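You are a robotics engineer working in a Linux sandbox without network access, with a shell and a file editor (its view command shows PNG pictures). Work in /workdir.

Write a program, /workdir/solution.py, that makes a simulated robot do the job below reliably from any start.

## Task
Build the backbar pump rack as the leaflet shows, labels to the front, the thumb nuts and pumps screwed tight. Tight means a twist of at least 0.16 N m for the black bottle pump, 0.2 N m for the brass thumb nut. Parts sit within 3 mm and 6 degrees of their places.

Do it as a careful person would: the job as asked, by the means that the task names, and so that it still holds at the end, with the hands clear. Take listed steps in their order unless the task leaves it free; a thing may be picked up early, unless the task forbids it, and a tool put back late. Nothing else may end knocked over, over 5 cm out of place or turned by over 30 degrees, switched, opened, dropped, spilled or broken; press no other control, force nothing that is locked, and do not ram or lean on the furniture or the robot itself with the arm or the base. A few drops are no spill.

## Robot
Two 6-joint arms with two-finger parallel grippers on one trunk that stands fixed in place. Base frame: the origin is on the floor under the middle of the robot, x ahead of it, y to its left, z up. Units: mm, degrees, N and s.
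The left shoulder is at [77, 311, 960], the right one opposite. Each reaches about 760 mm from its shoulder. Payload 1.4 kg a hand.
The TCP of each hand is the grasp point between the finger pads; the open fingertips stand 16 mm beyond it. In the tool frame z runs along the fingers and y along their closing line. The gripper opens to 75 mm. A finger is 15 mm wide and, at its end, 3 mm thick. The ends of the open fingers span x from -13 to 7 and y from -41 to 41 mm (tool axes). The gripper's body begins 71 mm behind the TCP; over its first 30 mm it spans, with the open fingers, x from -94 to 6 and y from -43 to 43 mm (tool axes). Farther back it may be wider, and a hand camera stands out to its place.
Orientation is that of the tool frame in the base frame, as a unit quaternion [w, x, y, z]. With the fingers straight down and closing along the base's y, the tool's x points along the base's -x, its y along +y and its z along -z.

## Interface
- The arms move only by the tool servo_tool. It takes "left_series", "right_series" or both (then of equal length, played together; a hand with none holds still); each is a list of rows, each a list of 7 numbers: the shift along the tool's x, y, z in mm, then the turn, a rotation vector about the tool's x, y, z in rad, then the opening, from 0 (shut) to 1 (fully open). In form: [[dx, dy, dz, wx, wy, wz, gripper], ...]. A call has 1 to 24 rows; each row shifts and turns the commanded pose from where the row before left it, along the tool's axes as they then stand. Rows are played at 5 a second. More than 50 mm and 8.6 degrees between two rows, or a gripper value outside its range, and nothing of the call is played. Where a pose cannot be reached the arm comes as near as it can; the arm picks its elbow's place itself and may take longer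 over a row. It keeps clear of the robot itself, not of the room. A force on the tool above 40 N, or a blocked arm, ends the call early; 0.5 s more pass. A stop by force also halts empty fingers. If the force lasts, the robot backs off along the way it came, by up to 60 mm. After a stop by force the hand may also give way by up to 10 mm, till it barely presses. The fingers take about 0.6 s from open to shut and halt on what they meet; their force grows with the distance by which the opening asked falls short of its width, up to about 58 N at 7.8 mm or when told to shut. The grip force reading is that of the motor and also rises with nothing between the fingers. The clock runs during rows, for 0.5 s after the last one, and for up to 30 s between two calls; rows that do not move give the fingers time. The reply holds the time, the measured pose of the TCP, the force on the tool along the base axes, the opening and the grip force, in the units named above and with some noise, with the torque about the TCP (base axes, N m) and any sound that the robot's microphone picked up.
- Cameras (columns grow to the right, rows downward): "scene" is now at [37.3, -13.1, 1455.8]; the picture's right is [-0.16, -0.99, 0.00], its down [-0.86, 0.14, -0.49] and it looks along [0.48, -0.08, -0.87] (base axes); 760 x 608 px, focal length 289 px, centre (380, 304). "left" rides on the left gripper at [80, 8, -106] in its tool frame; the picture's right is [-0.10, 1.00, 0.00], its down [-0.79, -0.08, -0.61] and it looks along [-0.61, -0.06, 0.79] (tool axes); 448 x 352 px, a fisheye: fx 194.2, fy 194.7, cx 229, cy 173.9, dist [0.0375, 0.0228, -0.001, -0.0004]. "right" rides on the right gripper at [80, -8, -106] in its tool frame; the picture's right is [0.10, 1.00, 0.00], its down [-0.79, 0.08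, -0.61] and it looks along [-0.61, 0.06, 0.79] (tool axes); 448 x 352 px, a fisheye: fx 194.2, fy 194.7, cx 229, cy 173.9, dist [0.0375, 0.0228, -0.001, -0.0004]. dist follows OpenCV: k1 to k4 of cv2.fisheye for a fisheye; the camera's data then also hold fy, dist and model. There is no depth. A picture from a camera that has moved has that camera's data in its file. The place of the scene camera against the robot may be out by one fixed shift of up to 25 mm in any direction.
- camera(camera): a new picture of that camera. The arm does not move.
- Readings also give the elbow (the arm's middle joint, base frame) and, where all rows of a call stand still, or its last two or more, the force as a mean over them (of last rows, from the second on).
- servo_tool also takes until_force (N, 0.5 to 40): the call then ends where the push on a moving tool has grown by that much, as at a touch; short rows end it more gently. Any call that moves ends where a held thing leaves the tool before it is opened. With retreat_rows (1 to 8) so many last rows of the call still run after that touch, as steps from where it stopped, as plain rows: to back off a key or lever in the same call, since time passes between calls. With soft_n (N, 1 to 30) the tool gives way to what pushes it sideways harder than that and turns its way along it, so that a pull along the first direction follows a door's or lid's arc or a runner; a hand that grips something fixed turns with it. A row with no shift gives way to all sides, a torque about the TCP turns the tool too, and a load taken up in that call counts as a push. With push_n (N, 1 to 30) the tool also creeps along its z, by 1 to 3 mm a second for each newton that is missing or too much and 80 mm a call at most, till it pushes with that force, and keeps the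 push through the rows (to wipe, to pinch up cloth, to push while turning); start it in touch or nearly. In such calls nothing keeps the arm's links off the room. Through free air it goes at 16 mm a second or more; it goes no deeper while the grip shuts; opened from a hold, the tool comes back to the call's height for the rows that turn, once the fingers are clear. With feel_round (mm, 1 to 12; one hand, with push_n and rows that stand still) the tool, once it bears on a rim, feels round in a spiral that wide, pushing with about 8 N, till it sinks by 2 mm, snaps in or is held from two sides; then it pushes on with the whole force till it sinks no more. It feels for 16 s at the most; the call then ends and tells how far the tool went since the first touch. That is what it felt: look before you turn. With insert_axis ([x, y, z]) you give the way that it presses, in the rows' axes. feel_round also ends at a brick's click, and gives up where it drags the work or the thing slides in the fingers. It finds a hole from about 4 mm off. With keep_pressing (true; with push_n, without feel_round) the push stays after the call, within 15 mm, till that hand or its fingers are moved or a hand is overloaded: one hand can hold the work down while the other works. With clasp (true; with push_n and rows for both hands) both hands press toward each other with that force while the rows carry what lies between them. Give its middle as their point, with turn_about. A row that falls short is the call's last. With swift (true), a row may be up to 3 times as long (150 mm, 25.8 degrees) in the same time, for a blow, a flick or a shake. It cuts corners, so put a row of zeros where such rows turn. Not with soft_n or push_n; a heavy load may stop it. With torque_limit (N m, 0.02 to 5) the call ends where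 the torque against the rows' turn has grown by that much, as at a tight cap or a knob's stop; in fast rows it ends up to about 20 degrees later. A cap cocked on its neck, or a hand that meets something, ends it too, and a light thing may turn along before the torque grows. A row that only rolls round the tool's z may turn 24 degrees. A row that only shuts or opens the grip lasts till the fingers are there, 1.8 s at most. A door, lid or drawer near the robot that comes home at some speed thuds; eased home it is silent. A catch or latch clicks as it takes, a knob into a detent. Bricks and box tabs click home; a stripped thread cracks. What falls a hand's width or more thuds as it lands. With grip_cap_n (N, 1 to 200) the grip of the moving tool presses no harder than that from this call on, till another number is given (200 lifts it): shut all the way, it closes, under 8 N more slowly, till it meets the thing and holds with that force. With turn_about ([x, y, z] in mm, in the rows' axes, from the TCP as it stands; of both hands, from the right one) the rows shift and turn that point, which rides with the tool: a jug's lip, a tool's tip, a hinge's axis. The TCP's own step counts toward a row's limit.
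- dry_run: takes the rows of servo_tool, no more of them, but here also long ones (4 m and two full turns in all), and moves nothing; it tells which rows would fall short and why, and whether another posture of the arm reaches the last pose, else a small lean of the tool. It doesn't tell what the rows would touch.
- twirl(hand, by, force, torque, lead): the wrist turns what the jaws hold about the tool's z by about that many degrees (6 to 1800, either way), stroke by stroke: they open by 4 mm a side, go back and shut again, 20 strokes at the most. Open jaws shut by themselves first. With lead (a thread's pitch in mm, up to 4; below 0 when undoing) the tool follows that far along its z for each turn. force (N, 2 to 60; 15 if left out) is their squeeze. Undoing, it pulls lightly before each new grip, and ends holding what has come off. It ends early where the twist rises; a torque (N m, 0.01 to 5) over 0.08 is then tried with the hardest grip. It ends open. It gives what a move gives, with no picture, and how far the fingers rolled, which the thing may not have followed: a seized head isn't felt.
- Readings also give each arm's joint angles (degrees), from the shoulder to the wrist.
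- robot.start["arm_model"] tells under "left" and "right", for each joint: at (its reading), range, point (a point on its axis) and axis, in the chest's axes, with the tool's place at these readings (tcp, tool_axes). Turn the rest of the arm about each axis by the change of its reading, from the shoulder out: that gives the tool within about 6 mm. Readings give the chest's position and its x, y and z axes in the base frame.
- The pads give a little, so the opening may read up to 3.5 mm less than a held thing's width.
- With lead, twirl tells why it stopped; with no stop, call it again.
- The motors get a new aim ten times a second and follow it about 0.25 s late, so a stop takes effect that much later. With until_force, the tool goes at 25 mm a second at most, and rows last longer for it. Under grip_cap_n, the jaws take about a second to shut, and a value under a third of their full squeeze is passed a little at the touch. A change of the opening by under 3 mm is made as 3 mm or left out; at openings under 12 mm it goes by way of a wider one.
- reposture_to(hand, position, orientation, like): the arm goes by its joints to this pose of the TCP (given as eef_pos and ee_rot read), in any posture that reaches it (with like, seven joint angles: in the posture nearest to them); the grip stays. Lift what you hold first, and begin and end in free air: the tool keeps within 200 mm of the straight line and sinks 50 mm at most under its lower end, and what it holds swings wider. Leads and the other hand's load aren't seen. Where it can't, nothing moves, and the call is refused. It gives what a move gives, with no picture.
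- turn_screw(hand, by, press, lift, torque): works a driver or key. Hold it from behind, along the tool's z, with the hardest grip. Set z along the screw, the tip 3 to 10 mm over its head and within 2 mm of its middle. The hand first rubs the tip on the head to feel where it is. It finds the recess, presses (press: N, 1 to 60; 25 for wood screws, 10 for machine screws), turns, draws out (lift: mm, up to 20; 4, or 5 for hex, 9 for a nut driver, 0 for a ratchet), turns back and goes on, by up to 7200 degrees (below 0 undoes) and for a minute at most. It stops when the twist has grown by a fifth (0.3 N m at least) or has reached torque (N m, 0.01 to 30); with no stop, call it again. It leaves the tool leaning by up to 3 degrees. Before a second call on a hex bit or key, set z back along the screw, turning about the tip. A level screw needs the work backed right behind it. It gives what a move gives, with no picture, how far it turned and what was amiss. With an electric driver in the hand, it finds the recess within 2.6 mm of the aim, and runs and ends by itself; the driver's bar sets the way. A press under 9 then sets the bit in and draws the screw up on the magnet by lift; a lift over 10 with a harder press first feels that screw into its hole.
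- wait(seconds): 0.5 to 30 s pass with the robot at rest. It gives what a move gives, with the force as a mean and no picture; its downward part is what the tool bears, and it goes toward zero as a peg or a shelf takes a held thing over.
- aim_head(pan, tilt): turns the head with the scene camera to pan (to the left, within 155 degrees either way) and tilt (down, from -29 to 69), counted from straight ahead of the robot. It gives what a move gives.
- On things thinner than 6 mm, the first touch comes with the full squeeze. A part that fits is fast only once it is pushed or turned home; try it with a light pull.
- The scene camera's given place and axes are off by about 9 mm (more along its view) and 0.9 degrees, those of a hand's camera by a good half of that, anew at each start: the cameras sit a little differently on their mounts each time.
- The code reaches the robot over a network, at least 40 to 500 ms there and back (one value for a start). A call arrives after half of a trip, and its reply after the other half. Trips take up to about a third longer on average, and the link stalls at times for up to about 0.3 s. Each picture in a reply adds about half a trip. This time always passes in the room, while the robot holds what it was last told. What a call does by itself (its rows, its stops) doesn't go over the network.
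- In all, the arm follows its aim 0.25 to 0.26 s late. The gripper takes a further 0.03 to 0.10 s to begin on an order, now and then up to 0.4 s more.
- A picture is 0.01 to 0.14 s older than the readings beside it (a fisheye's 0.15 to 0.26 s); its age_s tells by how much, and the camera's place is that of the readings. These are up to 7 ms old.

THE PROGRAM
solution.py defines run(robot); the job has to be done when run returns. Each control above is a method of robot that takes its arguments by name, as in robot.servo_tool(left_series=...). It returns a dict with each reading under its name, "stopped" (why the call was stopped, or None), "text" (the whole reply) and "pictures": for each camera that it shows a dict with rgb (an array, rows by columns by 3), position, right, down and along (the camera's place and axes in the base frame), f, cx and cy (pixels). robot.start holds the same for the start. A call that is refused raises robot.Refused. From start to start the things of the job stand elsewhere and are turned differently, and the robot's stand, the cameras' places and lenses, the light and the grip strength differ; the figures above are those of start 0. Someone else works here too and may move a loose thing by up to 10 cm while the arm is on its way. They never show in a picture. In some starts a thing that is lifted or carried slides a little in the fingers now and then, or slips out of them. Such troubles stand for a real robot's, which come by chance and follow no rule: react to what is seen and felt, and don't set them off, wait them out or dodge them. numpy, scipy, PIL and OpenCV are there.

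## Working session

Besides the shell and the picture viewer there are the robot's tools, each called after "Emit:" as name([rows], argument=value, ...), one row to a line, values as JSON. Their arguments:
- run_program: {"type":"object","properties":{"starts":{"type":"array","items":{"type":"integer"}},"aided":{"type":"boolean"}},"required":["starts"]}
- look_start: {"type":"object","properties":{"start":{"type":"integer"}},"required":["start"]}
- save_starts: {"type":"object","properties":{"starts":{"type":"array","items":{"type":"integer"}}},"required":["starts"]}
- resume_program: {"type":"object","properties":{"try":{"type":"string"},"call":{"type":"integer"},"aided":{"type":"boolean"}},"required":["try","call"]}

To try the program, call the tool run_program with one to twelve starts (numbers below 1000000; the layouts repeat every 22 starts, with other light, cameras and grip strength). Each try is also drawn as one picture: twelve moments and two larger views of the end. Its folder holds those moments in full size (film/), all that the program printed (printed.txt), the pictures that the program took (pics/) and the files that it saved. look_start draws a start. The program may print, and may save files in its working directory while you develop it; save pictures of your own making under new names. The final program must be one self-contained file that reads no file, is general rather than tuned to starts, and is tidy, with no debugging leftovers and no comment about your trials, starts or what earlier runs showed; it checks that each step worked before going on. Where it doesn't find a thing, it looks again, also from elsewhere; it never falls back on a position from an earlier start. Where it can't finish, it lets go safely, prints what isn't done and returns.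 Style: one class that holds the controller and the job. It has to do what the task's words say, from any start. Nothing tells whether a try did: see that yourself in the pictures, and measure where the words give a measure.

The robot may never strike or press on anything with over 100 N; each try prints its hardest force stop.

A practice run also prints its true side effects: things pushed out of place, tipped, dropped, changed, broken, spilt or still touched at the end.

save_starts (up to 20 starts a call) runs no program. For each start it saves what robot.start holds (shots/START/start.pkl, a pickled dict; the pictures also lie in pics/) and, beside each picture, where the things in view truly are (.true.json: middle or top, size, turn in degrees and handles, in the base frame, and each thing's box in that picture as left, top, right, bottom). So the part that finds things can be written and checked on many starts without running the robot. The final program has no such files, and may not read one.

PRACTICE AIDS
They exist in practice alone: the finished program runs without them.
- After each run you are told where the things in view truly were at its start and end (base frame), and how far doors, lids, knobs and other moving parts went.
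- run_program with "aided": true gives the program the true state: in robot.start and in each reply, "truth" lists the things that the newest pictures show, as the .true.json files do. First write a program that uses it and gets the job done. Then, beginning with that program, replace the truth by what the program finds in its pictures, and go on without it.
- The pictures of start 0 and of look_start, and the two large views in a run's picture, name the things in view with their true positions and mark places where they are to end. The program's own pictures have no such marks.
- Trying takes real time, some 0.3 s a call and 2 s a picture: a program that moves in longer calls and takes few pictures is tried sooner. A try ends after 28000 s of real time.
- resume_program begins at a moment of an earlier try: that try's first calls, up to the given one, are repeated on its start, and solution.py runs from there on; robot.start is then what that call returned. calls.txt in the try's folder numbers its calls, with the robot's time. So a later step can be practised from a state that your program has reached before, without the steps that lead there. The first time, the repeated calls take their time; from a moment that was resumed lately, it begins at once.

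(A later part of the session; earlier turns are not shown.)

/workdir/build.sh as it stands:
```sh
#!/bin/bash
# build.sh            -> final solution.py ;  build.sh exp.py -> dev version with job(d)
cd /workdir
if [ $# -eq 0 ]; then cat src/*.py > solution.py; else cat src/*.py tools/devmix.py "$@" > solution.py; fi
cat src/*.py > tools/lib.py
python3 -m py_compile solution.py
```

```bash
cd /workdir && cat src/50_control.py
```

```text
# ------------------------------------------------------------------ the robot

TABLE_HEIGHT = 740.0
PARKED = np.array([-60.0, 0, 88, 80, 90, 0])
STANDOFF = 45.0
# Where each hand takes its first pictures: bearing from the rack's, distance, height, azimuth, tilt, roll.
TOUR = ((45, 250, 270, -15, 5, 0), (38, 370, 270, -50, 35, 20), (28, 460, 280, -50, 50, -15),
        (12, 445, 300, 10, 55, 25), (5, 340, 270, 35, 20, -20), (-14, 330, 260, 35, 10, 25),
        (-7, 490, 270, 55, 45, 0), (6, 510, 250, 0, 35, -25), (20, 330, 330, -20, 40, 0))


class Trouble(Exception):
    """A step that did not work; it may be tried again."""


class Stopped(Trouble):
    """A move that the robot has ended early."""


class Friction:
    """Learns by how much an arm's joints trail their commands, and which way each last moved."""

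    def __init__(self):
        self.band = np.c_[np.zeros(6), FRICTION]  # for each joint: middle and half width
        self.doubt = np.tile(np.diag([0.2, 0.12]) ** 2, (6, 1, 1))
        self.heading = np.zeros(6)

    def lead(self, heading):
        return self.band[:, 0] + heading * self.band[:, 1]

    def forget(self, angle):
        self.doubt[:, 0, 0] += np.square(angle)

    def learn(self, trailing, moving, noise):
        for j in np.flatnonzero(moving):
            slope = np.array([1, np.sign(self.heading[j])])
            gain = self.doubt[j] @ slope / (slope @ self.doubt[j] @ slope + noise ** 2)
            self.band[j] += gain * np.clip(trailing[j] - slope @ self.band[j], -1, 1)
            self.doubt[j] -= np.outer(gain, slope @ self.doubt[j])


class RackBuilder:
    """Poses are in the rack's frame, with z = 0 on the table, once the survey has found the rack."""

    def __init__(self, robot):
        self.robot, self.reply = robot, robot.start
        self.aim = {hand: self.read_pose(hand) for hand in SIDE}
        self.opening = dict.fromkeys(SIDE, OPEN)
        self.base = {hand: shift(z=-TABLE_HEIGHT) for hand in SIDE}
        self.zeros = {hand: np.zeros(6) for hand in SIDE}
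        self.mount = {hand: inverse(self.aim[hand]) @ View(robot.start["pictures"][hand]).pose for hand in SIDE}
        self.friction = {hand: Friction() for hand in SIDE}
        self.parts, self.held, self.built = {}, dict.fromkeys(SIDE), ["rack"]

    # -------------------------------------------------------------- where the hands are

    def read_pose(self, hand):
        pose = shift(*self.reply[f"{hand}_eef_pos"])
        pose[:3, :3] = Rotation.from_quat(self.reply[f"{hand}_ee_rot"], scalar_first=True).as_matrix()
        return pose

    def gap(self, hand):
        return self.reply[f"{hand}_opening"]

    def read_joints(self, hand):
        """The joint angles that agree best with the readings of both the joints and the pose."""
        joints, read = np.delete(self.reply[f"{hand}_joint angles"], 2), self.read_pose(hand)
        pose = forward(hand, joints)
        slope, miss = jacobian(hand, joints, pose[:3, 3]), np.r_[read[:3, 3] - pose[:3, 3], to_twist(read @ inverse(pose))[3:]]
        return joints + np.linalg.solve(slope.T @ slope + np.eye(6), slope.T @ miss)

    def trailing(self, hand):
        return solve_arm(hand, self.aim[hand])[0] - self.read_joints(hand)

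    def link_angles(self, hand):
        """Joint readings with bending and backlash added, but without the errors of the joints' zeros."""
        joints = self.read_joints(hand)
        return joints + sag(hand, joints) - BACKLASH * self.friction[hand].heading

    def joints(self, hand):
        return self.link_angles(hand) + self.zeros[hand]

    def tool(self, hand, joints=None):
        return self.base[hand] @ forward(hand, self.joints(hand) if joints is None else joints)

    def reach(self, hand, poses):
        """Joint angles for poses of the tool, and how much the arm has to spare there."""
        joints, spare = solve_arm(hand, inverse(self.base[hand]) @ poses)
        read = joints - self.zeros[hand]
        return joints, np.minimum(spare, 2 * np.minimum(read - JOINT_MIN, JOINT_MAX - read).min(-1))

    def look(self, hand):
        view = View(self.robot.camera(camera=hand)["pictures"][hand], hand)
        view.joints, view.opening, view.mount = self.link_angles(hand), self.gap(hand), self.mount[hand]
        view.pose = self.tool(hand) @ view.mount
        return view

    # -------------------------------------------------------------- moving

    def play(self, hand, aims, openings=None, **options):
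        """Sends commanded poses, one a row, with the opening in mm for each."""
        openings = np.broadcast_to(self.opening[hand] if openings is None else openings, len(aims))
        rows, stretch = [], 3 if options.get("swift") else 1
        for aim, opening in zip(aims, openings):
            for pose in between(self.aim[hand], aim, 48 * stretch, 8.3 * stretch):
                twist = to_twist(inverse(self.aim[hand]) @ pose)
                rows.append(np.r_[twist[:3], np.radians(twist[3:]), np.clip(opening / OPEN, 0, 1)].tolist())
                self.aim[hand] = pose
        for i in range(0, len(rows), 24):
            self.reply = self.robot.servo_tool(**{f"{hand}_series": rows[i:i + 24]}, **options)
            self.opening[hand] = OPEN * rows[i:i + 24][-1][6]
            if self.reply["stopped"]:
                self.aim[hand] = self.read_pose(hand)
                raise Stopped(f"the {hand} arm stopped: {self.reply['stopped']}")

    def drive(self, hand, path, free=True, **options):
        """Takes the joints along a path of true angles, each led by its friction; free says that nothing is touched."""
        friction, first, read = self.friction[hand], self.joints(hand), self.read_joints(hand)
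        side = np.clip((self.trailing(hand) - friction.band[:, 0]) / friction.band[:, 1], -1, 1)
        heading, run, aims = friction.heading, np.zeros(6), []
        for joints, step in zip(path, np.diff(np.r_[[first], path], axis=0)):
            side, heading = (np.clip(state + step / 0.12, -1, 1) for state in (side, heading))
            run = np.clip(run + step / 0.3, -1, 1)
            aims.append(forward(hand, joints - self.zeros[hand] - sag(hand, joints) + BACKLASH * heading + friction.lead(side)))
        friction.forget(0.05 + 0.004 * np.ptp(np.r_[[first], path], axis=0).max())
        self.play(hand, aims, **options)
        moving = (np.abs(run) > 0.9) & (run * side > 0.8)
        friction.heading = np.where(moving, np.sign(run), np.clip(friction.heading + (self.read_joints(hand) - read) / 0.15, -1, 1))
        self.note_drive(hand, path, run, side, free)
        if free:
            friction.learn(self.trailing(hand), moving, 0.2)

    def note_drive(self, *a):
        pass

    def follow(self, hand, poses, **options):
        joints, spare = self.reach(hand, np.asarray(poses))
        if spare.min() < -1:
            raise Trouble(f"the {hand} arm can't reach that far")
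        self.drive(hand, joints, **options)

    def resync(self, hand):
        """Makes the arm's command known again."""
        pose = forward(hand, self.read_joints(hand) + self.friction[hand].band[:, 0])
        quaternion = Rotation.from_matrix(pose[:3, :3]).as_quat(scalar_first=True)
        self.reply = self.robot.reposture_to(hand=hand, position=pose[:3, 3].tolist(), orientation=quaternion.tolist())
        self.aim[hand] = pose

    def glide(self, hand, goal, step=12, **options):
        self.follow(hand, between(self.tool(hand), goal, step, 6), **options)

    def swing(self, hand, joints):
        """Goes by the joints, through air that is known to be free."""
        start = self.joints(hand)
        count = int(np.abs(joints - start).max() / 4.5) + 2
        self.drive(hand, np.linspace(start, joints, count)[1:])

    def approach(self, hand, goal, point, free=True):
        """Backs off upward and comes down to a pose with every joint on the move, which makes its end repeatable.

        The tool starts a little turned about a point (tool frame), by whatever keeps the slowest joint going.
        Gives how far that point ends from its aim.
        """
        path, fade = shift(z=np.arange(14.0, -1, -2)) @ goal, np.linspace(1, -0.4, 8).clip(0)
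        twists = [shift(*point) @ np.array([from_twist(np.r_[0, 0, 0, share * (yaw * goal[2, :3] + pitch * Y)]) for share in fade])
                  @ shift(*-point) for yaw, pitch in itertools.product((0, -3, 3), (0, -1.2, 1.2))]
        joints = self.reach(hand, path @ np.array(twists))[0]
        pace = np.abs(joints[:, 2] - joints[:, -3]) / [0.4, 0.7, 1, 1, 0.7, 1e-3]
        path = path @ twists[np.argmax(pace.min(1).clip(0, 1))]
        now = self.tool(hand)
        above = shift(z=max(0, apply(path[0], point)[2] - apply(now, point)[2])) @ now
        self.friction[hand].forget(0.18 * free)
        self.follow(hand, np.r_[between(now, above, 6, 6), between(above, path[0], 8, 7), path], free=free)
        return apply(self.tool(hand), point) - apply(goal, point)

    def set_opening(self, hand, opening, **options):
        self.play(hand, [self.aim[hand]], opening, **options)

    # -------------------------------------------------------------- keeping clear

    def obstacles(self, hand, without=()):
        other = next(h for h in SIDE if h != hand)
        away = list(without) + [self.held[hand] and self.held[hand].name]
        return ([part for name, part in self.parts.items() if name not in away]
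                + [Part("other hand", gripper_shape(round(self.gap(other)), 20), self.tool(other))])

    def riding(self, hand, opening=None):
        """The gripper and what it holds, in the tool's frame."""
        opening = max(self.gap(hand), self.opening[hand]) if opening is None else opening
        return [Part("gripper", gripper_shape(round(opening), 4), np.eye(4))] + [p for p in [self.held[hand]] if p]

    def arm_gap(self, hand, joints, obstacles):
        """The gap between the obstacles and the forearm with the link that follows it."""
        elbow, knee, wrist = (apply(self.base[hand], frame[:3, 3]) for frame in links(hand, joints)[2:5])
        points = np.r_[np.linspace(elbow, knee, 6)[2:], np.linspace(knee, wrist, 3)[1:]]
        return depth_in(points, np.concatenate([p.planes() for p in obstacles])) - 42

    def detours(self, hand, pose):
        """Joint angles for the pose and for poses above it, drawn back toward the shoulder."""
        back = unit((apply(self.base[hand], shoulder(hand)) - pose[:3, 3]) * [1, 1, 0])
        found = [self.reach(hand, pose)[0]]
        for lift, pull in ((30, 0), (70, 0), (120, 0), (170, 0), (30, 50), (80, 60), (140, 60), (200, 70), (150, 140), (260, 150)):
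            joints, spare = self.reach(hand, shift(*(lift * Z + pull * back)) @ pose @ turn(1, np.array([0, -8, -16])))
            found += list(joints[spare > 3][:1])
        return found

    def travel(self, hand, goal):
        """Takes the hand to a pose by the shortest way found that keeps clear of everything."""
        moving, obstacles, start = self.riding(hand), self.obstacles(hand), self.tool(hand)
        ends = np.array([start, goal])
        room = clearance(moving, ends, obstacles)
        stops = self.detours(hand, start), self.detours(hand, goal)

        def length(a, b):
            return np.abs(b - a) @ [9, 8, 7, 3.5, 3, 2] / 1.8

        @functools.cache
        def leg(a, b):
            a, b = stops[a[0]][a[1]], stops[b[0]][b[1]]
            path = np.linspace(a, b, int(length(a, b) / 9) + 2)[1:]
            poses = self.tool(hand, path)
            apart = np.linalg.norm(poses[:, None, :3, 3] - ends[:, :3, 3], axis=2)
            gaps = clearance(moving, poses, obstacles)
            return path, gaps, np.min(gaps - np.minimum(18, np.min(room - 1.5 + 0.25 * apart, 1)))

        routes = sorted(itertools.product(range(len(stops[0])), range(len(stops[1]))), key=lambda r: sum(
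            map(length, (stops[0][0], stops[0][r[0]], stops[1][r[1]]), (stops[0][r[0]], stops[1][r[1]], stops[1][0]))))
        best, margin = None, -12
        for i, j in routes:
            legs = [((0, 0), (0, i)), ((1, j), (1, 0)), ((0, i), (1, j))]
            if all(leg(*pair)[2] > margin for pair in legs):
                best, margin = [leg(*legs[k]) for k in (0, 2, 1)], min(leg(*pair)[2] for pair in legs)
                if margin >= 0:
                    break
        if best is None or min(b[1].min() for b in best) < min(1, room.min() - 2):
            raise Trouble(f"no free way for the {hand} hand")
        path, gaps = (np.concatenate([b[k] for b in best]) for k in (0, 1))
        path, gaps = np.r_[[stops[0][0]], path], np.r_[room[0], gaps]
        strides = np.r_[0, np.maximum(length(path[:-1], path[1:]), 1e-3)]
        covered = np.cumsum(strides)
        speed = np.minimum(np.clip(1.6 * ndimage.minimum_filter1d(gaps, 3), 10, 40), 10 + np.minimum(covered, covered[-1] - covered))
        clock = np.cumsum(strides / speed)
        ticks = np.linspace(0, clock[-1], int(clock[-1]) + 2)[1:]
        self.drive(hand, np.transpose([np.interp(ticks, clock, column) for column in path.T]))

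    def park(self, hand):
        self.travel(hand, self.tool(hand, PARKED))

    # -------------------------------------------------------------- calibration

    def camera_pose(self, hand, link_angles, errors):
        seat = shift(*shoulder(hand)) @ from_twist(errors[12:]) @ shift(*-shoulder(hand))
        return self.base[hand] @ seat @ forward(hand, link_angles + errors[:6]) @ self.mount[hand] @ from_twist(errors[6:12])

    def find_mount(self, hand, views):
        """Seats the camera on its gripper by the outline of the fingers, which all views share."""
        steady = copy.copy(views[0])
        steady.rgb = np.percentile([view.rgb for view in views], 60, axis=0).astype(np.uint8)
        steady.pose, steady.mount = self.mount[hand], None
        fingers = Part("fingers", finger_outline(), np.eye(4))
        share = fit([([steady], shift(*steady.pose[:3, 3]), [5, 4, 5, 0.4, 0.4, 0.4])], [fingers], [steady])[0]
        if share[0] < 0.5:
            raise Trouble(f"the {hand} camera doesn't see its fingers")
        self.mount[hand] = steady.pose
        for view in views:
            view.pose, view.mount = self.tool(hand, view.joints) @ steady.pose, steady.pose

    def calibrate(self, views):
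        """Finds the errors of the joints' zeros and of the seats from features that the pictures share."""
        features = [find_features(view, ndimage.binary_erosion(view.open_sight(), iterations=3)) for view in views]
        matches = {(i, j): match_features(features[i][1], features[j][1])
                   for i, j in itertools.combinations(range(len(views)), 2)
                   if views[i].pose[:3, 2] @ views[j].pose[:3, 2] > 0.5}
        count, own = len(views), {"left": slice(0, 18), "right": slice(18, 36)}
        spread = np.r_[ERROR_SPREAD, ERROR_SPREAD, np.tile([0.3, 0.3, 0.3, 0.06, 0.06, 0.06], count)]
        state = np.zeros(len(spread))
        for tolerance in (0.12, 0.05, 0.015, 0.006):
            points, *sightings = landmarks(views, [f[0] for f in features], matches, tolerance)
            if len(points) < 100:
                raise Trouble("the hand cameras see too little to calibrate the arms")
            for _ in range(6):
                slope = np.c_[np.zeros((6 * count, 36)), np.eye(6 * count)]
                for i, view in enumerate(views):
                    first, *nudged = (self.camera_pose(view.hand, view.joints, state[own[view.hand]] + nudge)
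                                      for nudge in np.r_[np.zeros((1, 18)), 0.01 * np.eye(18)])
                    slope[6 * i:6 * i + 6, own[view.hand]] = np.transpose([to_twist(inverse(first) @ p) for p in nudged]) / 0.01
                normal, pull, follow, self.error = reduce_bundle(views, points, *sightings)
                step = np.linalg.solve(slope.T @ normal @ slope + np.diag(spread ** -2), slope.T @ pull - state / spread ** 2)
                state, points = state + step, follow(slope @ step)
                for view, twist in zip(views, state[36:].reshape(-1, 6)):
                    view.pose = self.camera_pose(view.hand, view.joints, state[own[view.hand]]) @ from_twist(twist)
        for hand in SIDE:
            errors = state[own[hand]]
            self.base[hand] = self.base[hand] @ shift(*shoulder(hand)) @ from_twist(errors[12:]) @ shift(*-shoulder(hand))
            self.zeros[hand], self.mount[hand] = errors[:6], self.mount[hand] @ from_twist(errors[6:12])
        self.state, self.points = state, len(points)

    def take_tour(self, hand):
        """Pictures of the table from high above it, in many postures."""
        middle = apply(self.base[hand], shoulder(hand)) * [1, 1, 0]
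        toward, side, views = np.degrees(np.arctan2(-middle[1], -middle[0])), SIDE[hand], []
        for bearing, distance, height, azimuth, tilt, roll in TOUR:
            pose = shift(*middle) @ turn(2, toward + side * bearing) @ shift(distance, 0, height)
            self.swing(hand, self.reach(hand, pose @ pointing(side * azimuth, tilt) @ turn(2, roll))[0])
            views.append(self.look(hand))
        self.swing(hand, PARKED)
        return views
```

```bash
cd /workdir && cat src/70_handling.py
```

```text
    # -------------------------------------------------------------- keeping track

    def match(self, names, views, spread, carried=()):
        """Moves parts together to where the views show them; tells whether they were seen there."""
        trials, views = [copy_of(self.parts[name]) for name in names], [copy.copy(view) for view in views]
        loose = [(trials, trials[0].pose, spread)] + [([v], shift(*v.pose[:3, 3]), JITTER) for v in views if len(views) > 1]
        share, count, doubt = fit(loose, trials, views, self.blockers(*names) + list(carried))
        self.say("match", names[0], len(views), share, count.sum(), to_twist(inverse(self.parts[names[0]].pose) @ trials[0].pose), doubt[:3])
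        seen = share @ count > 0.3 * count.sum() and count.sum() > 8
        for trial in trials * bool(seen):
            self.parts[trial.name].pose = trial.pose
        return seen

    def carried(self, hand):
        return self.tool(hand) @ self.held[hand].pose

    def check_grip(self, hand, view):
        """Sees how the held part sits in the fingers; it slides down and swings more readily than it shifts."""
        held, tool = self.held[hand], view.pose @ inverse(view.mount)
        trial = Part(held.name, held.shape, tool @ held.taken)
        frame = flat_pose(*apply(tool, PAD), yaw_of(tool))
        (share,), (count,), doubt = fit([([trial], frame, (0.4, 0.4, 2, 0.6, 2.5, 0.6))], [trial], [view], self.blockers())
        self.say("in hand", held.name, share, count, to_twist(inverse(frame) @ trial.pose @ inverse(tool @ held.taken) @ frame), doubt, self.gap(hand))
        if share < 0.3:
            raise Trouble(f"the {held.name} is not in the fingers as it was")
        held.pose = inverse(tool) @ trial.pose

    def sight(self, hand, host):
        """Looks at the held part, at the rack and at the part of it that is worked on."""
        view, carried = self.look(hand), []
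        if self.held[hand]:
            self.check_grip(hand, view)
            carried = [Part("load", self.held[hand].shape, self.carried(hand))]
        self.match(self.built, [view], (1.2, 1.2, 0.6, 0.12, 0.12, 0.4), carried)
        if host != "rack":
            self.match([host], [view], (0.6, 0.6, 0.2, 0.2, 0.2, 0.7), carried)
        self.judge(hand)
        return view

    def side_views(self, hand, name, pose):
        """Pictures of a part from either side of the line of sight that the hand will have at a pose."""
        spot, others = apply(pose, PAD), self.obstacles(hand)
        azimuth, tilt, distance = grid(ROUND[::2], (10, 25, 40, 55), (55, 90)).T
        poses = shift(*spot) @ pointing(azimuth, tilt) @ shift(z=-distance)
        joints, spare = self.reach(hand, poses)
        eyes, ahead = apply(poses, self.mount[hand][:3, 3]), unit(spot - apply(pose, self.mount[hand][:3, 3]))
        across = np.cross(ahead, unit(spot - eyes))
        worth = 170 * np.linalg.norm(across, axis=1) / np.linalg.norm(spot - eyes, axis=1)
        worth -= np.abs(joints - self.reach(hand, pose)[0]).max(1) / 180 + np.abs(joints[:, 4] - 90) ** 3 / 2e6
        planes, chosen = np.concatenate([p.planes(3) for p in others if p.name != name]), []
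        for side in (1, -1):
            chosen += itertools.islice((i for i in np.argsort(-worth) if spare[i] > 8 and side * across[i, 2] > 0.25
                                        and not hidden(spot[None], eyes[i], planes, own=True)[0]
                                        and clearance(self.riding(hand), poses[[i]], others)[0] > 18
                                        and self.arm_gap(hand, joints[i], others) > 10), 1)
        views = []
        for i in sorted(chosen, key=lambda i: np.abs(joints[i] - self.joints(hand)).max()):
            self.travel(hand, poses[i])
            views.append(self.look(hand))
        return views

    # -------------------------------------------------------------- taking

    def plan(self, names, host, seats):
        """The best part, hand, grip and seat by which one of some like parts gets to one of its seats on the host."""
        how, options = HANDLING[kind_of(names[0])], []
        for name, hand, seat in itertools.product(names, SIDE, seats):
            goal = self.parts[host].pose @ seat
            take, put = self.parts[name].pose @ how.grips, goal @ shift(z=how.depth if how.torque else 0) @ how.grips
            last = goal @ flat_pose(0, 0, how.depth - 3, -45) @ how.grips if how.torque else put
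            poses = np.stack([take, shift(z=15) @ take @ shift(z=-25), shift(z=how.lift) @ take, last, last @ shift(z=-30),
                              shift(z=how.depth + how.tail + 18) @ goal @ how.grips, put], 1)
            joints, spare = self.reach(hand, poses)
            ease = np.minimum(spare.min(1), 30) / 4 - how.penalties - lean_of(seat) / 3 - np.abs(joints[..., 4] - 90).max(1) ** 3 / 1e5
            options += [(ease[i], name, hand, seat, i, poses[i], joints[i]) for i in np.flatnonzero(spare.min(1) > 2)]
        best, top = None, -np.inf
        for ease, name, hand, seat, i, poses, joints in sorted(options, key=lambda o: -o[0]):
            if ease + 10 <= top:
                break
            others, gripper = self.others(name), Part("gripper", gripper_shape(round(how.widths[i] + how.play), 2), np.eye(4))
            planes = np.concatenate([p.planes() for p in others])
            ease -= 3 * sum(hidden(apply(poses[k], [PAD]), apply(poses[k], self.mount[hand][:3, 3]), planes, own=True)[0] for k in (0, 6))
            if ease + 10 <= top:
                continue
            room = min(10, *clearance([gripper], shift(z=7) @ poses, others), *(self.arm_gap(hand, q, others) for q in joints[[0, 3]]))
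            if (room > 1 and ease + room > top and clearance([gripper], poses[[0, 1, 3, 4]], others).min() > 0.5
                    and self.can_close(Part(name, self.parts[name].shape, inverse(how.grips[i])), how.widths[i])):
                best, top = (name, hand, how.grips[i], how.widths[i], seat), ease + room
                self.report = np.array([top, room, self.reach(hand, poses)[1].min()])
        if best is None:
            raise Trouble(f"no grip takes the {names[0]} to its place")
        return best

    @staticmethod
    def can_close(held, width):
        return clearance([Part("gripper", gripper_shape(round(width + 4)), np.eye(4))], [np.eye(4)], [held], floor=False)[0] > 0.5

    def use(self, hand):
        """Parks the other hand, out of this one's way."""
        for other in SIDE:
            if other != hand and np.abs(self.joints(other) - PARKED).max() > 6:
                self.park(other)

    def close(self, hand, width, force):
        self.set_opening(hand, 0, grip_cap_n=force)
        self.say("closed", self.gap(hand), self.reply[f"{hand}_finger_force"])
        return width - 4.5 < self.gap(hand) < width + 3

    def take(self, name, hand, grip, width):
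        """Picks a part up by a grip."""
        part, how = self.parts[name], HANDLING[kind_of(name)]
        self.say("plan", name, hand, self.report, yaw_of(part.pose @ grip @ turn(2, 180)), 180 - lean_of(grip))
        self.use(hand)
        self.opening[hand] = width + how.play
        views = self.side_views(hand, name, part.pose @ grip)
        self.travel(hand, shift(z=15) @ part.pose @ grip @ shift(z=-25))
        views.append(self.look(hand))
        if not self.match([name], views, (2, 2, 0.5, 0.1, 0.1, 2)):
            raise Trouble(f"the {name} is not where it was")
        self.say("neared", self.approach(hand, shift(z=8) @ part.pose @ grip, PAD))
        if not self.match([name], views + [self.look(hand)], (1, 1, 0.4, 0.1, 0.1, 1)):
            raise Trouble(f"the {name} is not where it was")
        for _ in range(4):
            miss = self.approach(hand, part.pose @ grip, PAD)
            self.say("neared", miss)
            if np.linalg.norm(miss) < 2:
                break
        seat = inverse(self.tool(hand)) @ part.pose
        if not self.close(hand, width, how.force):
            raise Trouble(f"the fingers missed the {name}")
        held = self.held[hand] = Part(name, part.shape, shift(y=-apply(seat @ grip, PAD)[1]) @ seat)
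        held.taken = held.pose
        del self.parts[name]
        self.glide(hand, shift(z=how.lift) @ self.tool(hand), 8)
        self.check_grip(hand, self.look(hand))

    # -------------------------------------------------------------- putting

    def move_part(self, hand, pose, step=3, **options):
        self.glide(hand, pose @ inverse(self.held[hand].pose), step, **options)

    def enter(self, hand, host, seat):
        """Feels for the mouth of its place with the held part, touch by touch, till the part goes in."""
        held = self.held[hand]
        how = HANDLING[kind_of(held.name)]

        def descend(spot, height):
            goal = shift(*apply(turn(2, yaw_of(self.tool(hand)) + 180), np.r_[spot, how.depth + height])) @ self.parts[host].pose @ seat
            return self.approach(hand, goal @ inverse(held.pose), held.pose[:3, 3], free=height > 0)

        for touch, spot in enumerate(landing_spots(how.slack)):
            for rehearsal in range(0 if touch % 2 else 4):
                miss = descend(spot, 5 if touch or rehearsal else 8)
                self.say("rehearsed", miss)
                self.sight(hand, host)
                if (touch or rehearsal) and np.linalg.norm(miss) < 0.7 + 0.6 * how.slack * (rehearsal + 1):
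                    break
            if touch == 0:
                self.mark(f"{held.name} rehearsed", hand=hand, host=host, seat=seat)
            descend(spot, -4)
            at = (self.carried(hand) - self.parts[host].pose @ seat)[:3, 3] - how.depth * Z
            self.say("touched", spot, at, self.truly(held.name))
            if at[2] < -1.2 + 0.12 * touch and np.linalg.norm(at[:2]) < 4.5 + how.slack + 0.1 * touch:
                if self.take_thread(hand) if how.torque else self.lower(hand, self.parts[host].pose @ seat):
                    return
        raise Trouble(f"the {held.name} doesn't go in")

    def take_thread(self, hand):
        """Twists the held part, and tries by a light pull whether its thread has taken."""
        start = self.carried(hand)
        self.follow(hand, shift(z=-2) @ start @ turn(2, np.arange(-5, -46, -5.0)) @ inverse(self.held[hand].pose), free=False)
        twisted = self.carried(hand)
        self.say("twisted", (twisted - start)[:3, 3], self.truly(self.held[hand].name))
        if np.linalg.norm((twisted - start)[:2, 3]) > 4.5:
            return False
        self.move_part(hand, shift(z=11) @ twisted, 3.5, free=False)
        rise = (self.carried(hand) - twisted)[2, 3]
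        self.say("pulled", rise, self.reply[f"{hand}_ft_force"])
        return rise < 2.2

    def lower(self, hand, goal):
        """Lowers the held part from the mouth of its place; tells whether it gets to its seat."""
        for _ in range(6):
            now = self.carried(hand)
            height = max(now[2, 3] - goal[2, 3] - 7, -2.5)
            self.move_part(hand, shift(*(now - goal)[:2, 3] / 2, height) @ goal, 2, free=False)
            left = (self.carried(hand) - goal)[2, 3]
            self.say("lowered", height, to_twist(inverse(goal) @ self.carried(hand)), self.trailing(hand))
            if left < 1.2 or left > now[2, 3] - goal[2, 3] - 1.5:
                break
        return left < 2.8

    def relax(self, hand):
        """Takes the push or pull off what the hand is on, so that it doesn't spring away when it opens."""
        self.drive(hand, [self.joints(hand)], free=False)

    def let_go(self, hand, opening):
        held = self.held[hand]
        self.relax(hand)
        self.parts[held.name], self.held[hand] = Part(held.name, held.shape, self.carried(hand)), None
        self.set_opening(hand, opening)

    def withdraw(self, hand):
        self.glide(hand, shift(z=6) @ self.tool(hand) @ shift(z=-30), 8)

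    def put(self, names, host, seats):
        name, hand, grip, width, seat = self.plan(names, host, seats)
        how = HANDLING[kind_of(name)]
        self.take(name, hand, grip, width)

        def over(height):
            return shift(z=how.depth + height) @ self.parts[host].pose @ seat @ inverse(self.held[hand].pose)

        self.travel(hand, over(how.tail + 12 if how.tail else 22))
        self.sight(hand, host)
        if how.tail:
            for height in (how.tail + 6, how.tail - 20, 22):
                self.glide(hand, over(height), 6)
        self.enter(hand, host, seat)
        self.let_go(hand, width + how.play)
        self.withdraw(hand)
        part = self.parts[name]
        view = self.sight(hand, host)
        goal = self.parts[host].pose @ seats[0]
        part.pose = goal @ flat_pose(0, 0, (how.depth - 3) * bool(how.torque), yaw_of(inverse(goal) @ part.pose))
        self.match([name], [view], (0.7, 0.7, 1.5, 0.7, 0.7, 1.5))
        return name

    # -------------------------------------------------------------- screwing

    def free_opening(self, name):
        """The opening at which the fingers pass all round a part."""
        return round(2 * np.linalg.norm(self.parts[name].shape.skin[:, :2], axis=1).max() + 10)

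    def sweep(self, name, seat, hands=SIDE):
        """The hand and the grips, from first to last, of the widest clockwise stroke round a seat."""
        how, others = HANDLING[kind_of(name)], self.others(name)
        gripper = Part("gripper", gripper_shape(self.free_opening(name), 3), np.eye(4))
        best = (0, None, None)
        for hand, row in itertools.product(hands, range(2, len(TILTS))):
            poses = seat @ how.grips[row::len(TILTS)][::-1]
            joints, spare = self.reach(hand, np.stack([poses, shift(z=15) @ poses], 1))
            good = (spare.min(1) > 6) & (np.abs(joints[:, 0, 4] - 90) < 68)
            if good.sum() > best[0]:
                good[good] = clearance([gripper], shift(z=3) @ poses[good], others) > 2.5
                good[good] = [self.arm_gap(hand, q, others) > 3 for q in joints[good, 0]]
                runs = ndimage.label(good)[0]
                run = runs == np.argmax(np.bincount(runs, good))
                if good.any() and min(run.sum(), 19) > best[0]:
                    best = (min(run.sum(), 19), hand, inverse(seat) @ poses[run][max(run.sum() - 19, 0) // 2:][:19])
        if best[0] < 4:
            raise Trouble(f"no room to turn the {name}")
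        return best[1:]

    def twist(self, hand, path, width, how):
        """Grips and turns along a path; tells whether the twist has reached the part's torque."""
        path = self.reach(hand, path)[0]
        try:
            self.drive(hand, np.r_[[self.joints(hand)], path], free=False, openings=0, grip_cap_n=how.force, torque_limit=how.torque)
        except Stopped as stop:
            if "torque" in str(stop):
                return True
            if "left the tool" not in str(stop):
                raise
        self.say("turned", (self.tool(hand) - self.tool(hand, path[-1]))[:3, 3], self.trailing(hand), self.reply[f"{hand}_wrist_torque"], self.reply[f"{hand}_ft_force"], self.gap(hand))
        if not width - 4.5 < self.gap(hand) < width + 3:
            self.say("bad gap")
        return False

    def screw(self, name, host, seat):
        """Turns a part that has taken its thread, stroke by stroke, till it is tight."""
        part, how = self.parts[name], HANDLING[kind_of(name)]
        hand, grips = self.sweep(name, shift(*(self.parts[host].pose @ seat)[:3, 3]))
        self.say("sweep", hand, len(grips), wrap(yaw_of(grips[0]) + 180), 180 - lean_of(grips[0]))
        self.use(hand)
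        opening = self.opening[hand] = self.free_opening(name)

        def stroke():
            axis = (self.parts[host].pose @ seat)[:3, 3]
            poses = shift(*axis[:2], max(axis[2], part.pose[2, 3] - 0.5)) @ grips
            first = next(i for i, pose in enumerate(poses)
                         if i == len(poses) - 3 or self.can_close(Part(name, part.shape, inverse(pose) @ part.pose), how.widths[0]))
            return poses[first:]

        self.travel(hand, stroke()[0] @ shift(z=-32))
        self.glide(hand, stroke()[0], 5)
        stops = 0
        for count in range(int(1.5 * how.depth / how.pitch * 48 / (len(grips) - 2)) + 6):
            if how.tail or count % 3 == 0:
                view = self.sight(hand, host)
                part.pose = flat_pose(*(self.parts[host].pose @ seat)[:2, 3], part.pose[2, 3], yaw_of(part.pose))
                self.match([name], [view], (0.3, 0.3, 1, 0, 0, 6))
            poses = stroke()
            self.say("stroke", count, len(poses), (self.tool(hand) - poses[0])[:3, 3], (part.pose - self.parts[host].pose @ seat)[2, 3], yaw_of(part.pose), self.tru(name), self.tru("rack"))
            for _ in range(3):
                if np.linalg.norm(apply(self.tool(hand), PAD) - apply(poses[0], PAD)) > 3:
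                    self.say("neared", self.approach(hand, poses[0], PAD))
            self.mark(f"{name} stroke {count}", hand=hand, grips=grips, seat=seat, host=host)
            before = self.tool(hand)
            start = before @ shift(y=apply(inverse(before) @ poses[0], PAD)[1])
            if stops:
                poses = np.r_[poses[:1], *(between(a, b, 9, 4) for a, b in zip(poses, poses[1:]))][:18]
            sink = np.linspace(0, -how.pitch * len(poses) / 48, len(poses))
            stops = stops + 1 if self.twist(hand, shift(z=sink) @ poses @ inverse(poses[0]) @ start, how.widths[0], how) else 0
            turned = wrap(yaw_of(self.tool(hand) @ inverse(before)))
            self.say("stroke turned", turned, stops)
            if not stops:
                part.pose = part.pose @ flat_pose(0, 0, turned / 360 * how.pitch, turned)
            back = stroke()[::-1]
            back = back[np.argmin(np.abs(wrap(np.array([yaw_of(p) for p in back]) - yaw_of(self.tool(hand))))):]
            back = self.reach(hand, back[np.unique(np.r_[np.arange(len(back) - 2, 0, -2), len(back) - 1])])[0]
            path = np.r_[[self.joints(hand)] * 2, back[:0 if stops == 2 else None]]
            self.drive(hand, path, free=stops < 2, openings=np.r_[self.opening[hand], np.full(len(path) - 1, opening)], swift=True)
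            if stops == 2:
                return hand
        raise Trouble(f"the {name} doesn't get tight")

    def mark(self, name, **values):
        pass

    def truly(self, name):
        pass

    def judge(self, hand):
        pass
```

```bash
cd /workdir && cat tools/devmix.py tools/full1.py tools/t4.py tools/o1.py tools/p1.py tools/load.py
```

```text
import pickle, time, traceback, os, glob
np.set_printoptions(precision=2, suppress=True, linewidth=170)
class Spy:
    """dev only: records every call"""
    def __init__(s, robot):
        s.r=robot; s.start=robot.start; s.Refused=robot.Refused; s.n=0; s.calls=[]; s.truth=robot.start.get('truth'); s.t=0
    def __getattr__(s, name):
        def f(**kw):
            r=getattr(s.r,name)(**kw); s.n+=1
            if r.get('truth'): s.truth=r['truth']
            s.t=r.get('time_s',s.t)
            s.calls.append((s.n,name,kw,{k:v for k,v in r.items() if k not in('pictures','text','truth')}))
            extra=[l[:200] for l in r['text'].split('\n') if name!='camera' and l.strip() and not l.startswith(('time_s','left_','right_','chest','head pan')) and 'joints allow' not in l]
            if r.get('stopped') or extra: log('   [call',s.n,'stopped:',r.get('stopped'),extra,']')
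            return r
        return f
LOG=[None]
def log(*a):
    if LOG[0] is None: LOG[0]=open('log.txt','w')
    print(*[x.round(2) if isinstance(x,np.ndarray) else round(float(x),2) if isinstance(x,(float,np.floating)) else x for x in a],file=LOG[0],flush=True)
def slim(v):
    return {k:(cv2.imencode('.png',x)[1] if k=='rgb' else copy.deepcopy(x)) for k,x in v.__dict__.items()}
def fat(d):
    v=View.__new__(View);v.__dict__.update(d);v.rgb=cv2.imdecode(d['rgb'],1);return v
class Dev(RackBuilder):
    def __init__(s, robot):
        s.views=[]; s.marks={}; s.drives=[]; s.live=[]; spy=Spy(robot)
        if 'left' not in (spy.start.get('pictures') or {}) or 'right' not in spy.start['pictures']:
            old=pickle.load(open('/workdir/shots/0/start.pkl','rb'));spy.start={**old,**spy.start,'pictures':old['pictures']}
        super().__init__(spy)
    def look(s, *a, **k):
        v=super().look(*a, **k); s.note(v); return v
    def note(s,v):
        v.call=s.robot.n; v.truth=s.robot.truth; s.views.append(slim(v)); s.live.append(v) if not s.parts else None
    def note_drive(s,hand,path,run,side,free):
        s.drives.append((s.robot.n,hand,s.read_joints(hand),s.trailing(hand),run,side,free,s.friction[hand].band.copy(),np.array(path),s.joints(hand),s.held[hand] and s.held[hand].name))
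    def say(s,*w): log('%d %.0f'%(s.robot.n,s.robot.t),*w)
    def mark(s,name,/,**k):
        s.marks[name]=(s.robot.n,s.getstate(),k);log('MARK',name,'call',s.robot.n)
    def restore(s,run,name):
        L=pickle.load(open(f'/workdir/runs/{run}/log.pkl','rb'));n,S,k=L['marks'][name];s.setstate(S);s.robot.n=n;return k
    def true(s,name):
        return [t for t in s.robot.truth if name in t['name']]
    PEEK=False
    def truly(s,name):
        if not (s.robot.truth and s.PEEK): return ''
        h=next((h for h in SIDE if s.held[h]),None) or max(SIDE,key=lambda h:np.abs(s.joints(h)-PARKED).max())
        s.look(h);return s.tru(name)
    MID={'nut':(0,0,6.3),'pump':(-5.6,0,-27),'bottle':(0,0,61.3),'keeper':(0,0,2.3),'pan':(0,0,7.8),'grate':(0,0,12.3),'tag':(0,0,18),'rack':(0,0,61)}
    def pick(s,name,pose):
        w=name.split();key={'nut':'thumb nut','pump':'bottle pump','keeper':'keeper','rack':'pump rack','pan':'drip pan'}.get(w[0],w[0]);kind=w[-1]
        T=[t for t in s.true(key) if kind.isdigit() or kind in t['name']]
        at=apply(inverse(s.base['left']),pose[:3,3])
        return min(T,key=lambda t:np.linalg.norm(t['centre']-at)) if T else None
    def where(s,name):
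        h=next((h for h in SIDE if s.held[h] and s.held[h].name==name),None)
        return s.carried(h) if h else s.parts[name].pose
    def tru(s,name):
        if not s.robot.truth: return ''
        t=s.pick(name,s.where(name));return t and '<%d %d %d y%d t%d>'%(*t['centre'],t['yaw'],t['tilt'])
    def judge(s,hand):
        """true minus estimated place of the held part against the rack"""
        if not (s.robot.truth and s.held[hand]): return
        n=s.held[hand].name;t=s.pick(n,s.carried(hand));r=s.pick('rack',s.parts['rack'].pose)
        if not(t and r): return
        R=flat_pose(*(r['centre']-61*Z),r['yaw']+90);e=inverse(s.parts['rack'].pose)@s.carried(hand)
        log('   ERR',n,(apply(inverse(R),t['centre'])-apply(e,s.MID[kind_of(n)])).round(1),'tilt',t['tilt'],round(lean_of(e),1),'az',round(wrap(yaw_of(s.tool(hand))+180)),'rack',r['centre'],r['yaw'])
    def save(s):
        pickle.dump(dict(views=[slim(v) for v in s.live]+s.views[len(s.live):],drives=s.drives,calls=s.robot.calls,state=s.getstate(),marks=s.marks),open('log.pkl','wb'))
    def getstate(s):
        st={k:x for k,x in s.__dict__.items() if k not in('robot','reply','views','live','drives','marks','parts','held')}
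        st['friction']={h:f.__dict__ for h,f in s.friction.items()}
        enc=lambda p:p and {**p.__dict__,'shape':next(k for k,x in SHAPES.items() if x is p.shape)}
        return copy.deepcopy((st,{k:enc(p) for k,p in s.parts.items()},{k:enc(p) for k,p in s.held.items()},{k:x for k,x in s.reply.items() if k not in('pictures','text')}))
    def setstate(s,S):
        def dec(d):
            if not d: return None
            p=Part.__new__(Part);p.__dict__.update(d);p.shape=SHAPES[d['shape']];return p
        s.built=['rack'];fr=s.friction;s.__dict__.update(S[0]);[fr[h].__dict__.update(f) for h,f in S[0].get('friction',{}).items()];s.friction=fr;s.parts={k:dec(d) for k,d in S[1].items() if k!='table'};s.held={k:dec(d) for k,d in S[2].items()};s.reply=S[3]
def run(robot):
    d=Dev(robot)
    try: job(d)
    finally: d.save(); log('cpu',time.process_time(),'robot',d.robot.t,'calls',d.robot.n)
def cheat(d,name):
    """dev: re-find by truth"""
    T=d.pick(name,d.parts[name].pose);r=d.pick('rack',d.parts['rack'].pose);log('CHEAT',name,T,to_twist(d.parts[name].pose))
    if not T: return
    F=d.parts['rack'].pose@inverse(flat_pose(*(r['centre']-61*Z),r['yaw']+90)) if r else d.base['left']
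    d.parts[name].pose=F@flat_pose(*T['centre'],T['yaw']+90)@shift(*-np.array(d.MID[kind_of(name)]))
def job(d):
    d.survey();d.mark('surveyed');log('truth',[(t['name'][-14:],t['centre']) for t in d.robot.truth])
    for k,(names,host,seats) in enumerate(assembly_steps()):
        names=[n for n in names if n not in d.built and n in d.parts]
        if not names or host not in d.built: continue
        log('=== STEP',k,names);d.mark(f'step {k}')
        for attempt in range(2):
            try:
                name=d.put(names,host,seats)
                if HANDLING[kind_of(name)].torque:
                    hand=d.screw(name,host,seats[0]);d.withdraw(hand);d.look(hand)
                d.built.append(name);log('DONE',name,to_twist(inverse(d.parts[host].pose@seats[0])@d.parts[name].pose),d.tru(name),d.tru(host));break
            except Trouble as t:
                hand=max(SIDE,key=lambda h:np.abs(d.joints(h)-PARKED).max());d.look(hand)
                log('TROUBLE',t,[d.tru(n) for n in names if n in d.parts or d.held[hand] and d.held[hand].name==n]);d.mark(f'trouble {k}')
                if 'not where' in str(t):
                    n=str(t)[4:str(t).index(' is not')];cheat(d,n);continue
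                if 'no grip' in str(t): break
                if d.held[hand]:
                    n=d.held[hand].name
                    if d.gap(hand)>2 : d.let_go(hand,75)
                    d.held[hand]=None;d.parts.pop(n,None)
                try: d.set_opening(hand,60);d.glide(hand,shift(z=40)@d.tool(hand)@shift(z=-30))
                except Trouble: pass
                break
    for h in SIDE: d.park(h)
from p1 import *
for s in map(int,sys.argv[1:]):
    d,F=layout(s);out=[];t=time.time();d.mount={h:shift(80,0,-106) for h in SIDE};d.built=['rack']
    for names,host,seats in assembly_steps():
        names=[n for n in names if n not in d.built and n in d.parts]
        if not names or host not in d.built: out.append('?');continue
        try:
            name,h,g,w,seat=d.plan(names,host,seats);P=d.parts[host].pose@seat@g
            out.append('%s%d/%d(%d,%d)'%(h[0],round(np.degrees(np.arctan2(P[1,2],P[0,2]))),round(180-lean_of(P)),d.report[1],d.report[2])+('y%d r%d'%(P[1,3],lean_of(seat)) if name in('keeper','pan') else '')+('w%d'%w if name in ('pan','green tag') else '')+('n%d'%yaw_of(seat) if 'pump' in name else ''))
        except Trouble: name=names[0];out.append('--'+name)
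        d.parts[name].pose=d.parts[host].pose@seats[0];d.built.append(name)
    print(s,int(F[0,3]),' '.join(out),round(time.time()-t),flush=True)
from show import *
exec(open('devmix.py').read())
def dev(L,mark=None):
    d=Dev.__new__(Dev);d.friction={h:Friction() for h in SIDE};d.setstate(L['marks'][mark][1] if mark else L['state']);return d
def over(v,parts,at,span=80,size=450,g=.7,draw=True):
    im,pj=pin(v,at,size=size,span=span);im=gamma(im,g)
    if draw:
      for p in parts:
        i,P,*_=contour(p,v,parts);dots(im,pj,P,(255,0,0),1.2)
    return im
from s5 import *
from lay import things
def layout(s):
    T=things(s);P=sorted([t for t in T if 'bottle pump' in t['name']],key=lambda t:t['centre'][0])
    F=flat_pose(*P[1]['centre'][:2],740,P[0]['yaw']+90)@shift(15.5+5.6,-283.5)
    d=RackBuilder.__new__(RackBuilder);d.base={h:inverse(F) for h in SIDE};d.zeros={h:np.zeros(6) for h in SIDE};d.held=dict.fromkeys(SIDE)
    d.parts={'rack':Part('rack',SHAPES['rack'],np.eye(4)),'leaflet':Part('leaflet',SHAPES['leaflet'],shift(135)),'stand':Part('stand',SHAPES['stand'],shift(-12.5,283.5))}
    cnt={}
    for t in T:
        p=inverse(F)@flat_pose(*t['centre'][:2],740,t['yaw']+90);n=t['name'];w=n.split()
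        if 'backbar' in n: k,z=w[0]+' bottle',0
        elif 'name tag' in n: k,z=w[0]+' tag',5
        elif 'keeper' in n: k,z='keeper',14
        elif 'pump' in n and 'bottle' in n: k,z='pump',103;p=p@shift(5.6)
        elif w[-1] in('pan','grate','nut','holder'): k,z=w[-1],0
        else: continue
        name=k
        if k in('pump','nut'): cnt[k]=cnt.get(k,0)+1;name=f'{k} {cnt[k]}'
        d.parts[name]=Part(name,SHAPES[k],p@shift(z=z))
    d.parts['rest']=Part('rest',SHAPES['rest'],d.parts['keeper'].pose@shift(z=-14))
    return d,F
def steps():
    two=lambda *p:[shift(*p),shift(*p)@turn(2,180)]
    ys=(72,0,-72)
    return ([(f'{c} bottle',two(42,y,BASE_TOP)) for c,y in zip(COLOURS,ys)]+[('keeper',two(42,0,POST_TOP))]
      +[(f'nut {k+1}',list(shift(42,y,POST_TOP+PLATE)@turn(2,np.arange(0,360,30)))) for k,y in enumerate((123,-123))]
      +[(f'pump {k+1}',list(shift(42,y,115)@turn(2,np.arange(0,360,30)))) for k,y in enumerate(ys)]
      +[('pan',two(PAN_X,0,BASE_TOP)),('grate',two(PAN_X,0,BASE_TOP+2))]+[(f'{c} tag',[shift(SLOT_X,y,BASE_TOP)]) for c,y in zip(COLOURS,ys)])
if __name__=='__main__':
  for s in map(int,sys.argv[1:]):
    d,F=layout(s);out=[];t=time.time()
    for name,goals in steps():
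        if name not in d.parts: out.append('?');continue
        try:
            h,g,w,goal=d.plan(name,goals);P=goal@g
            out.append('%s%d/%d(%d,%d)'%(h[0],round(np.degrees(np.arctan2(P[1,2],P[0,2]))),round(180-lean_of(P)),d.report[1],d.report[2])+('y%d'%P[1,3] if name in('keeper','pan') else '')+('w%d'%w if name in ('pan','green tag') else ''))
        except Trouble: out.append('--'+name);goal=goals[0]
        d.parts[name].pose=goal
    print(s,int(F[0,3]),' '.join(out),round(time.time()-t),flush=True)
import pickle,glob,sys
from lib import *
np.set_printoptions(precision=2,suppress=True,linewidth=170)
def load(run):
    if not run.startswith('/'): run=(glob.glob(f'/workdir/runs/{run}') or sorted(glob.glob(f'/workdir/runs/{run}*')))[-1]
    L=pickle.load(open(run+'/log.pkl','rb'));V=[]
    for d in L['views']:
        v=View.__new__(View);v.__dict__.update(d);v.rgb=cv2.imdecode(d['rgb'],1);v.layers={};V.append(v)
    L['views']=V;return L
```

```bash
cd /workdir && ./build.sh tools/full1.py && ls runs | tail -5 && ls start0/pics && cd tools && python3 t4.py 5
```

```text
022_start1
023_start1
024_start1
025_start1
026_start1
000_left.json
000_left.png
000_right.json
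000_right.png
000_scene.json
000_scene.png
5 575 l-8/45(10,30) l-15/70(10,31) r15/50(10,34) r80/51(5,9)y-78 r11 --nut 1 r37/40(8,50) l-7/70(9,41)n0 r30/85(10,21)n0 l0/70(9,82)n29 r90/40(3,49)y-5 r0w2 r38/50(9,51) l0/45(9,114) l0/40(10,70) l0/45(9,31)w50 4
```

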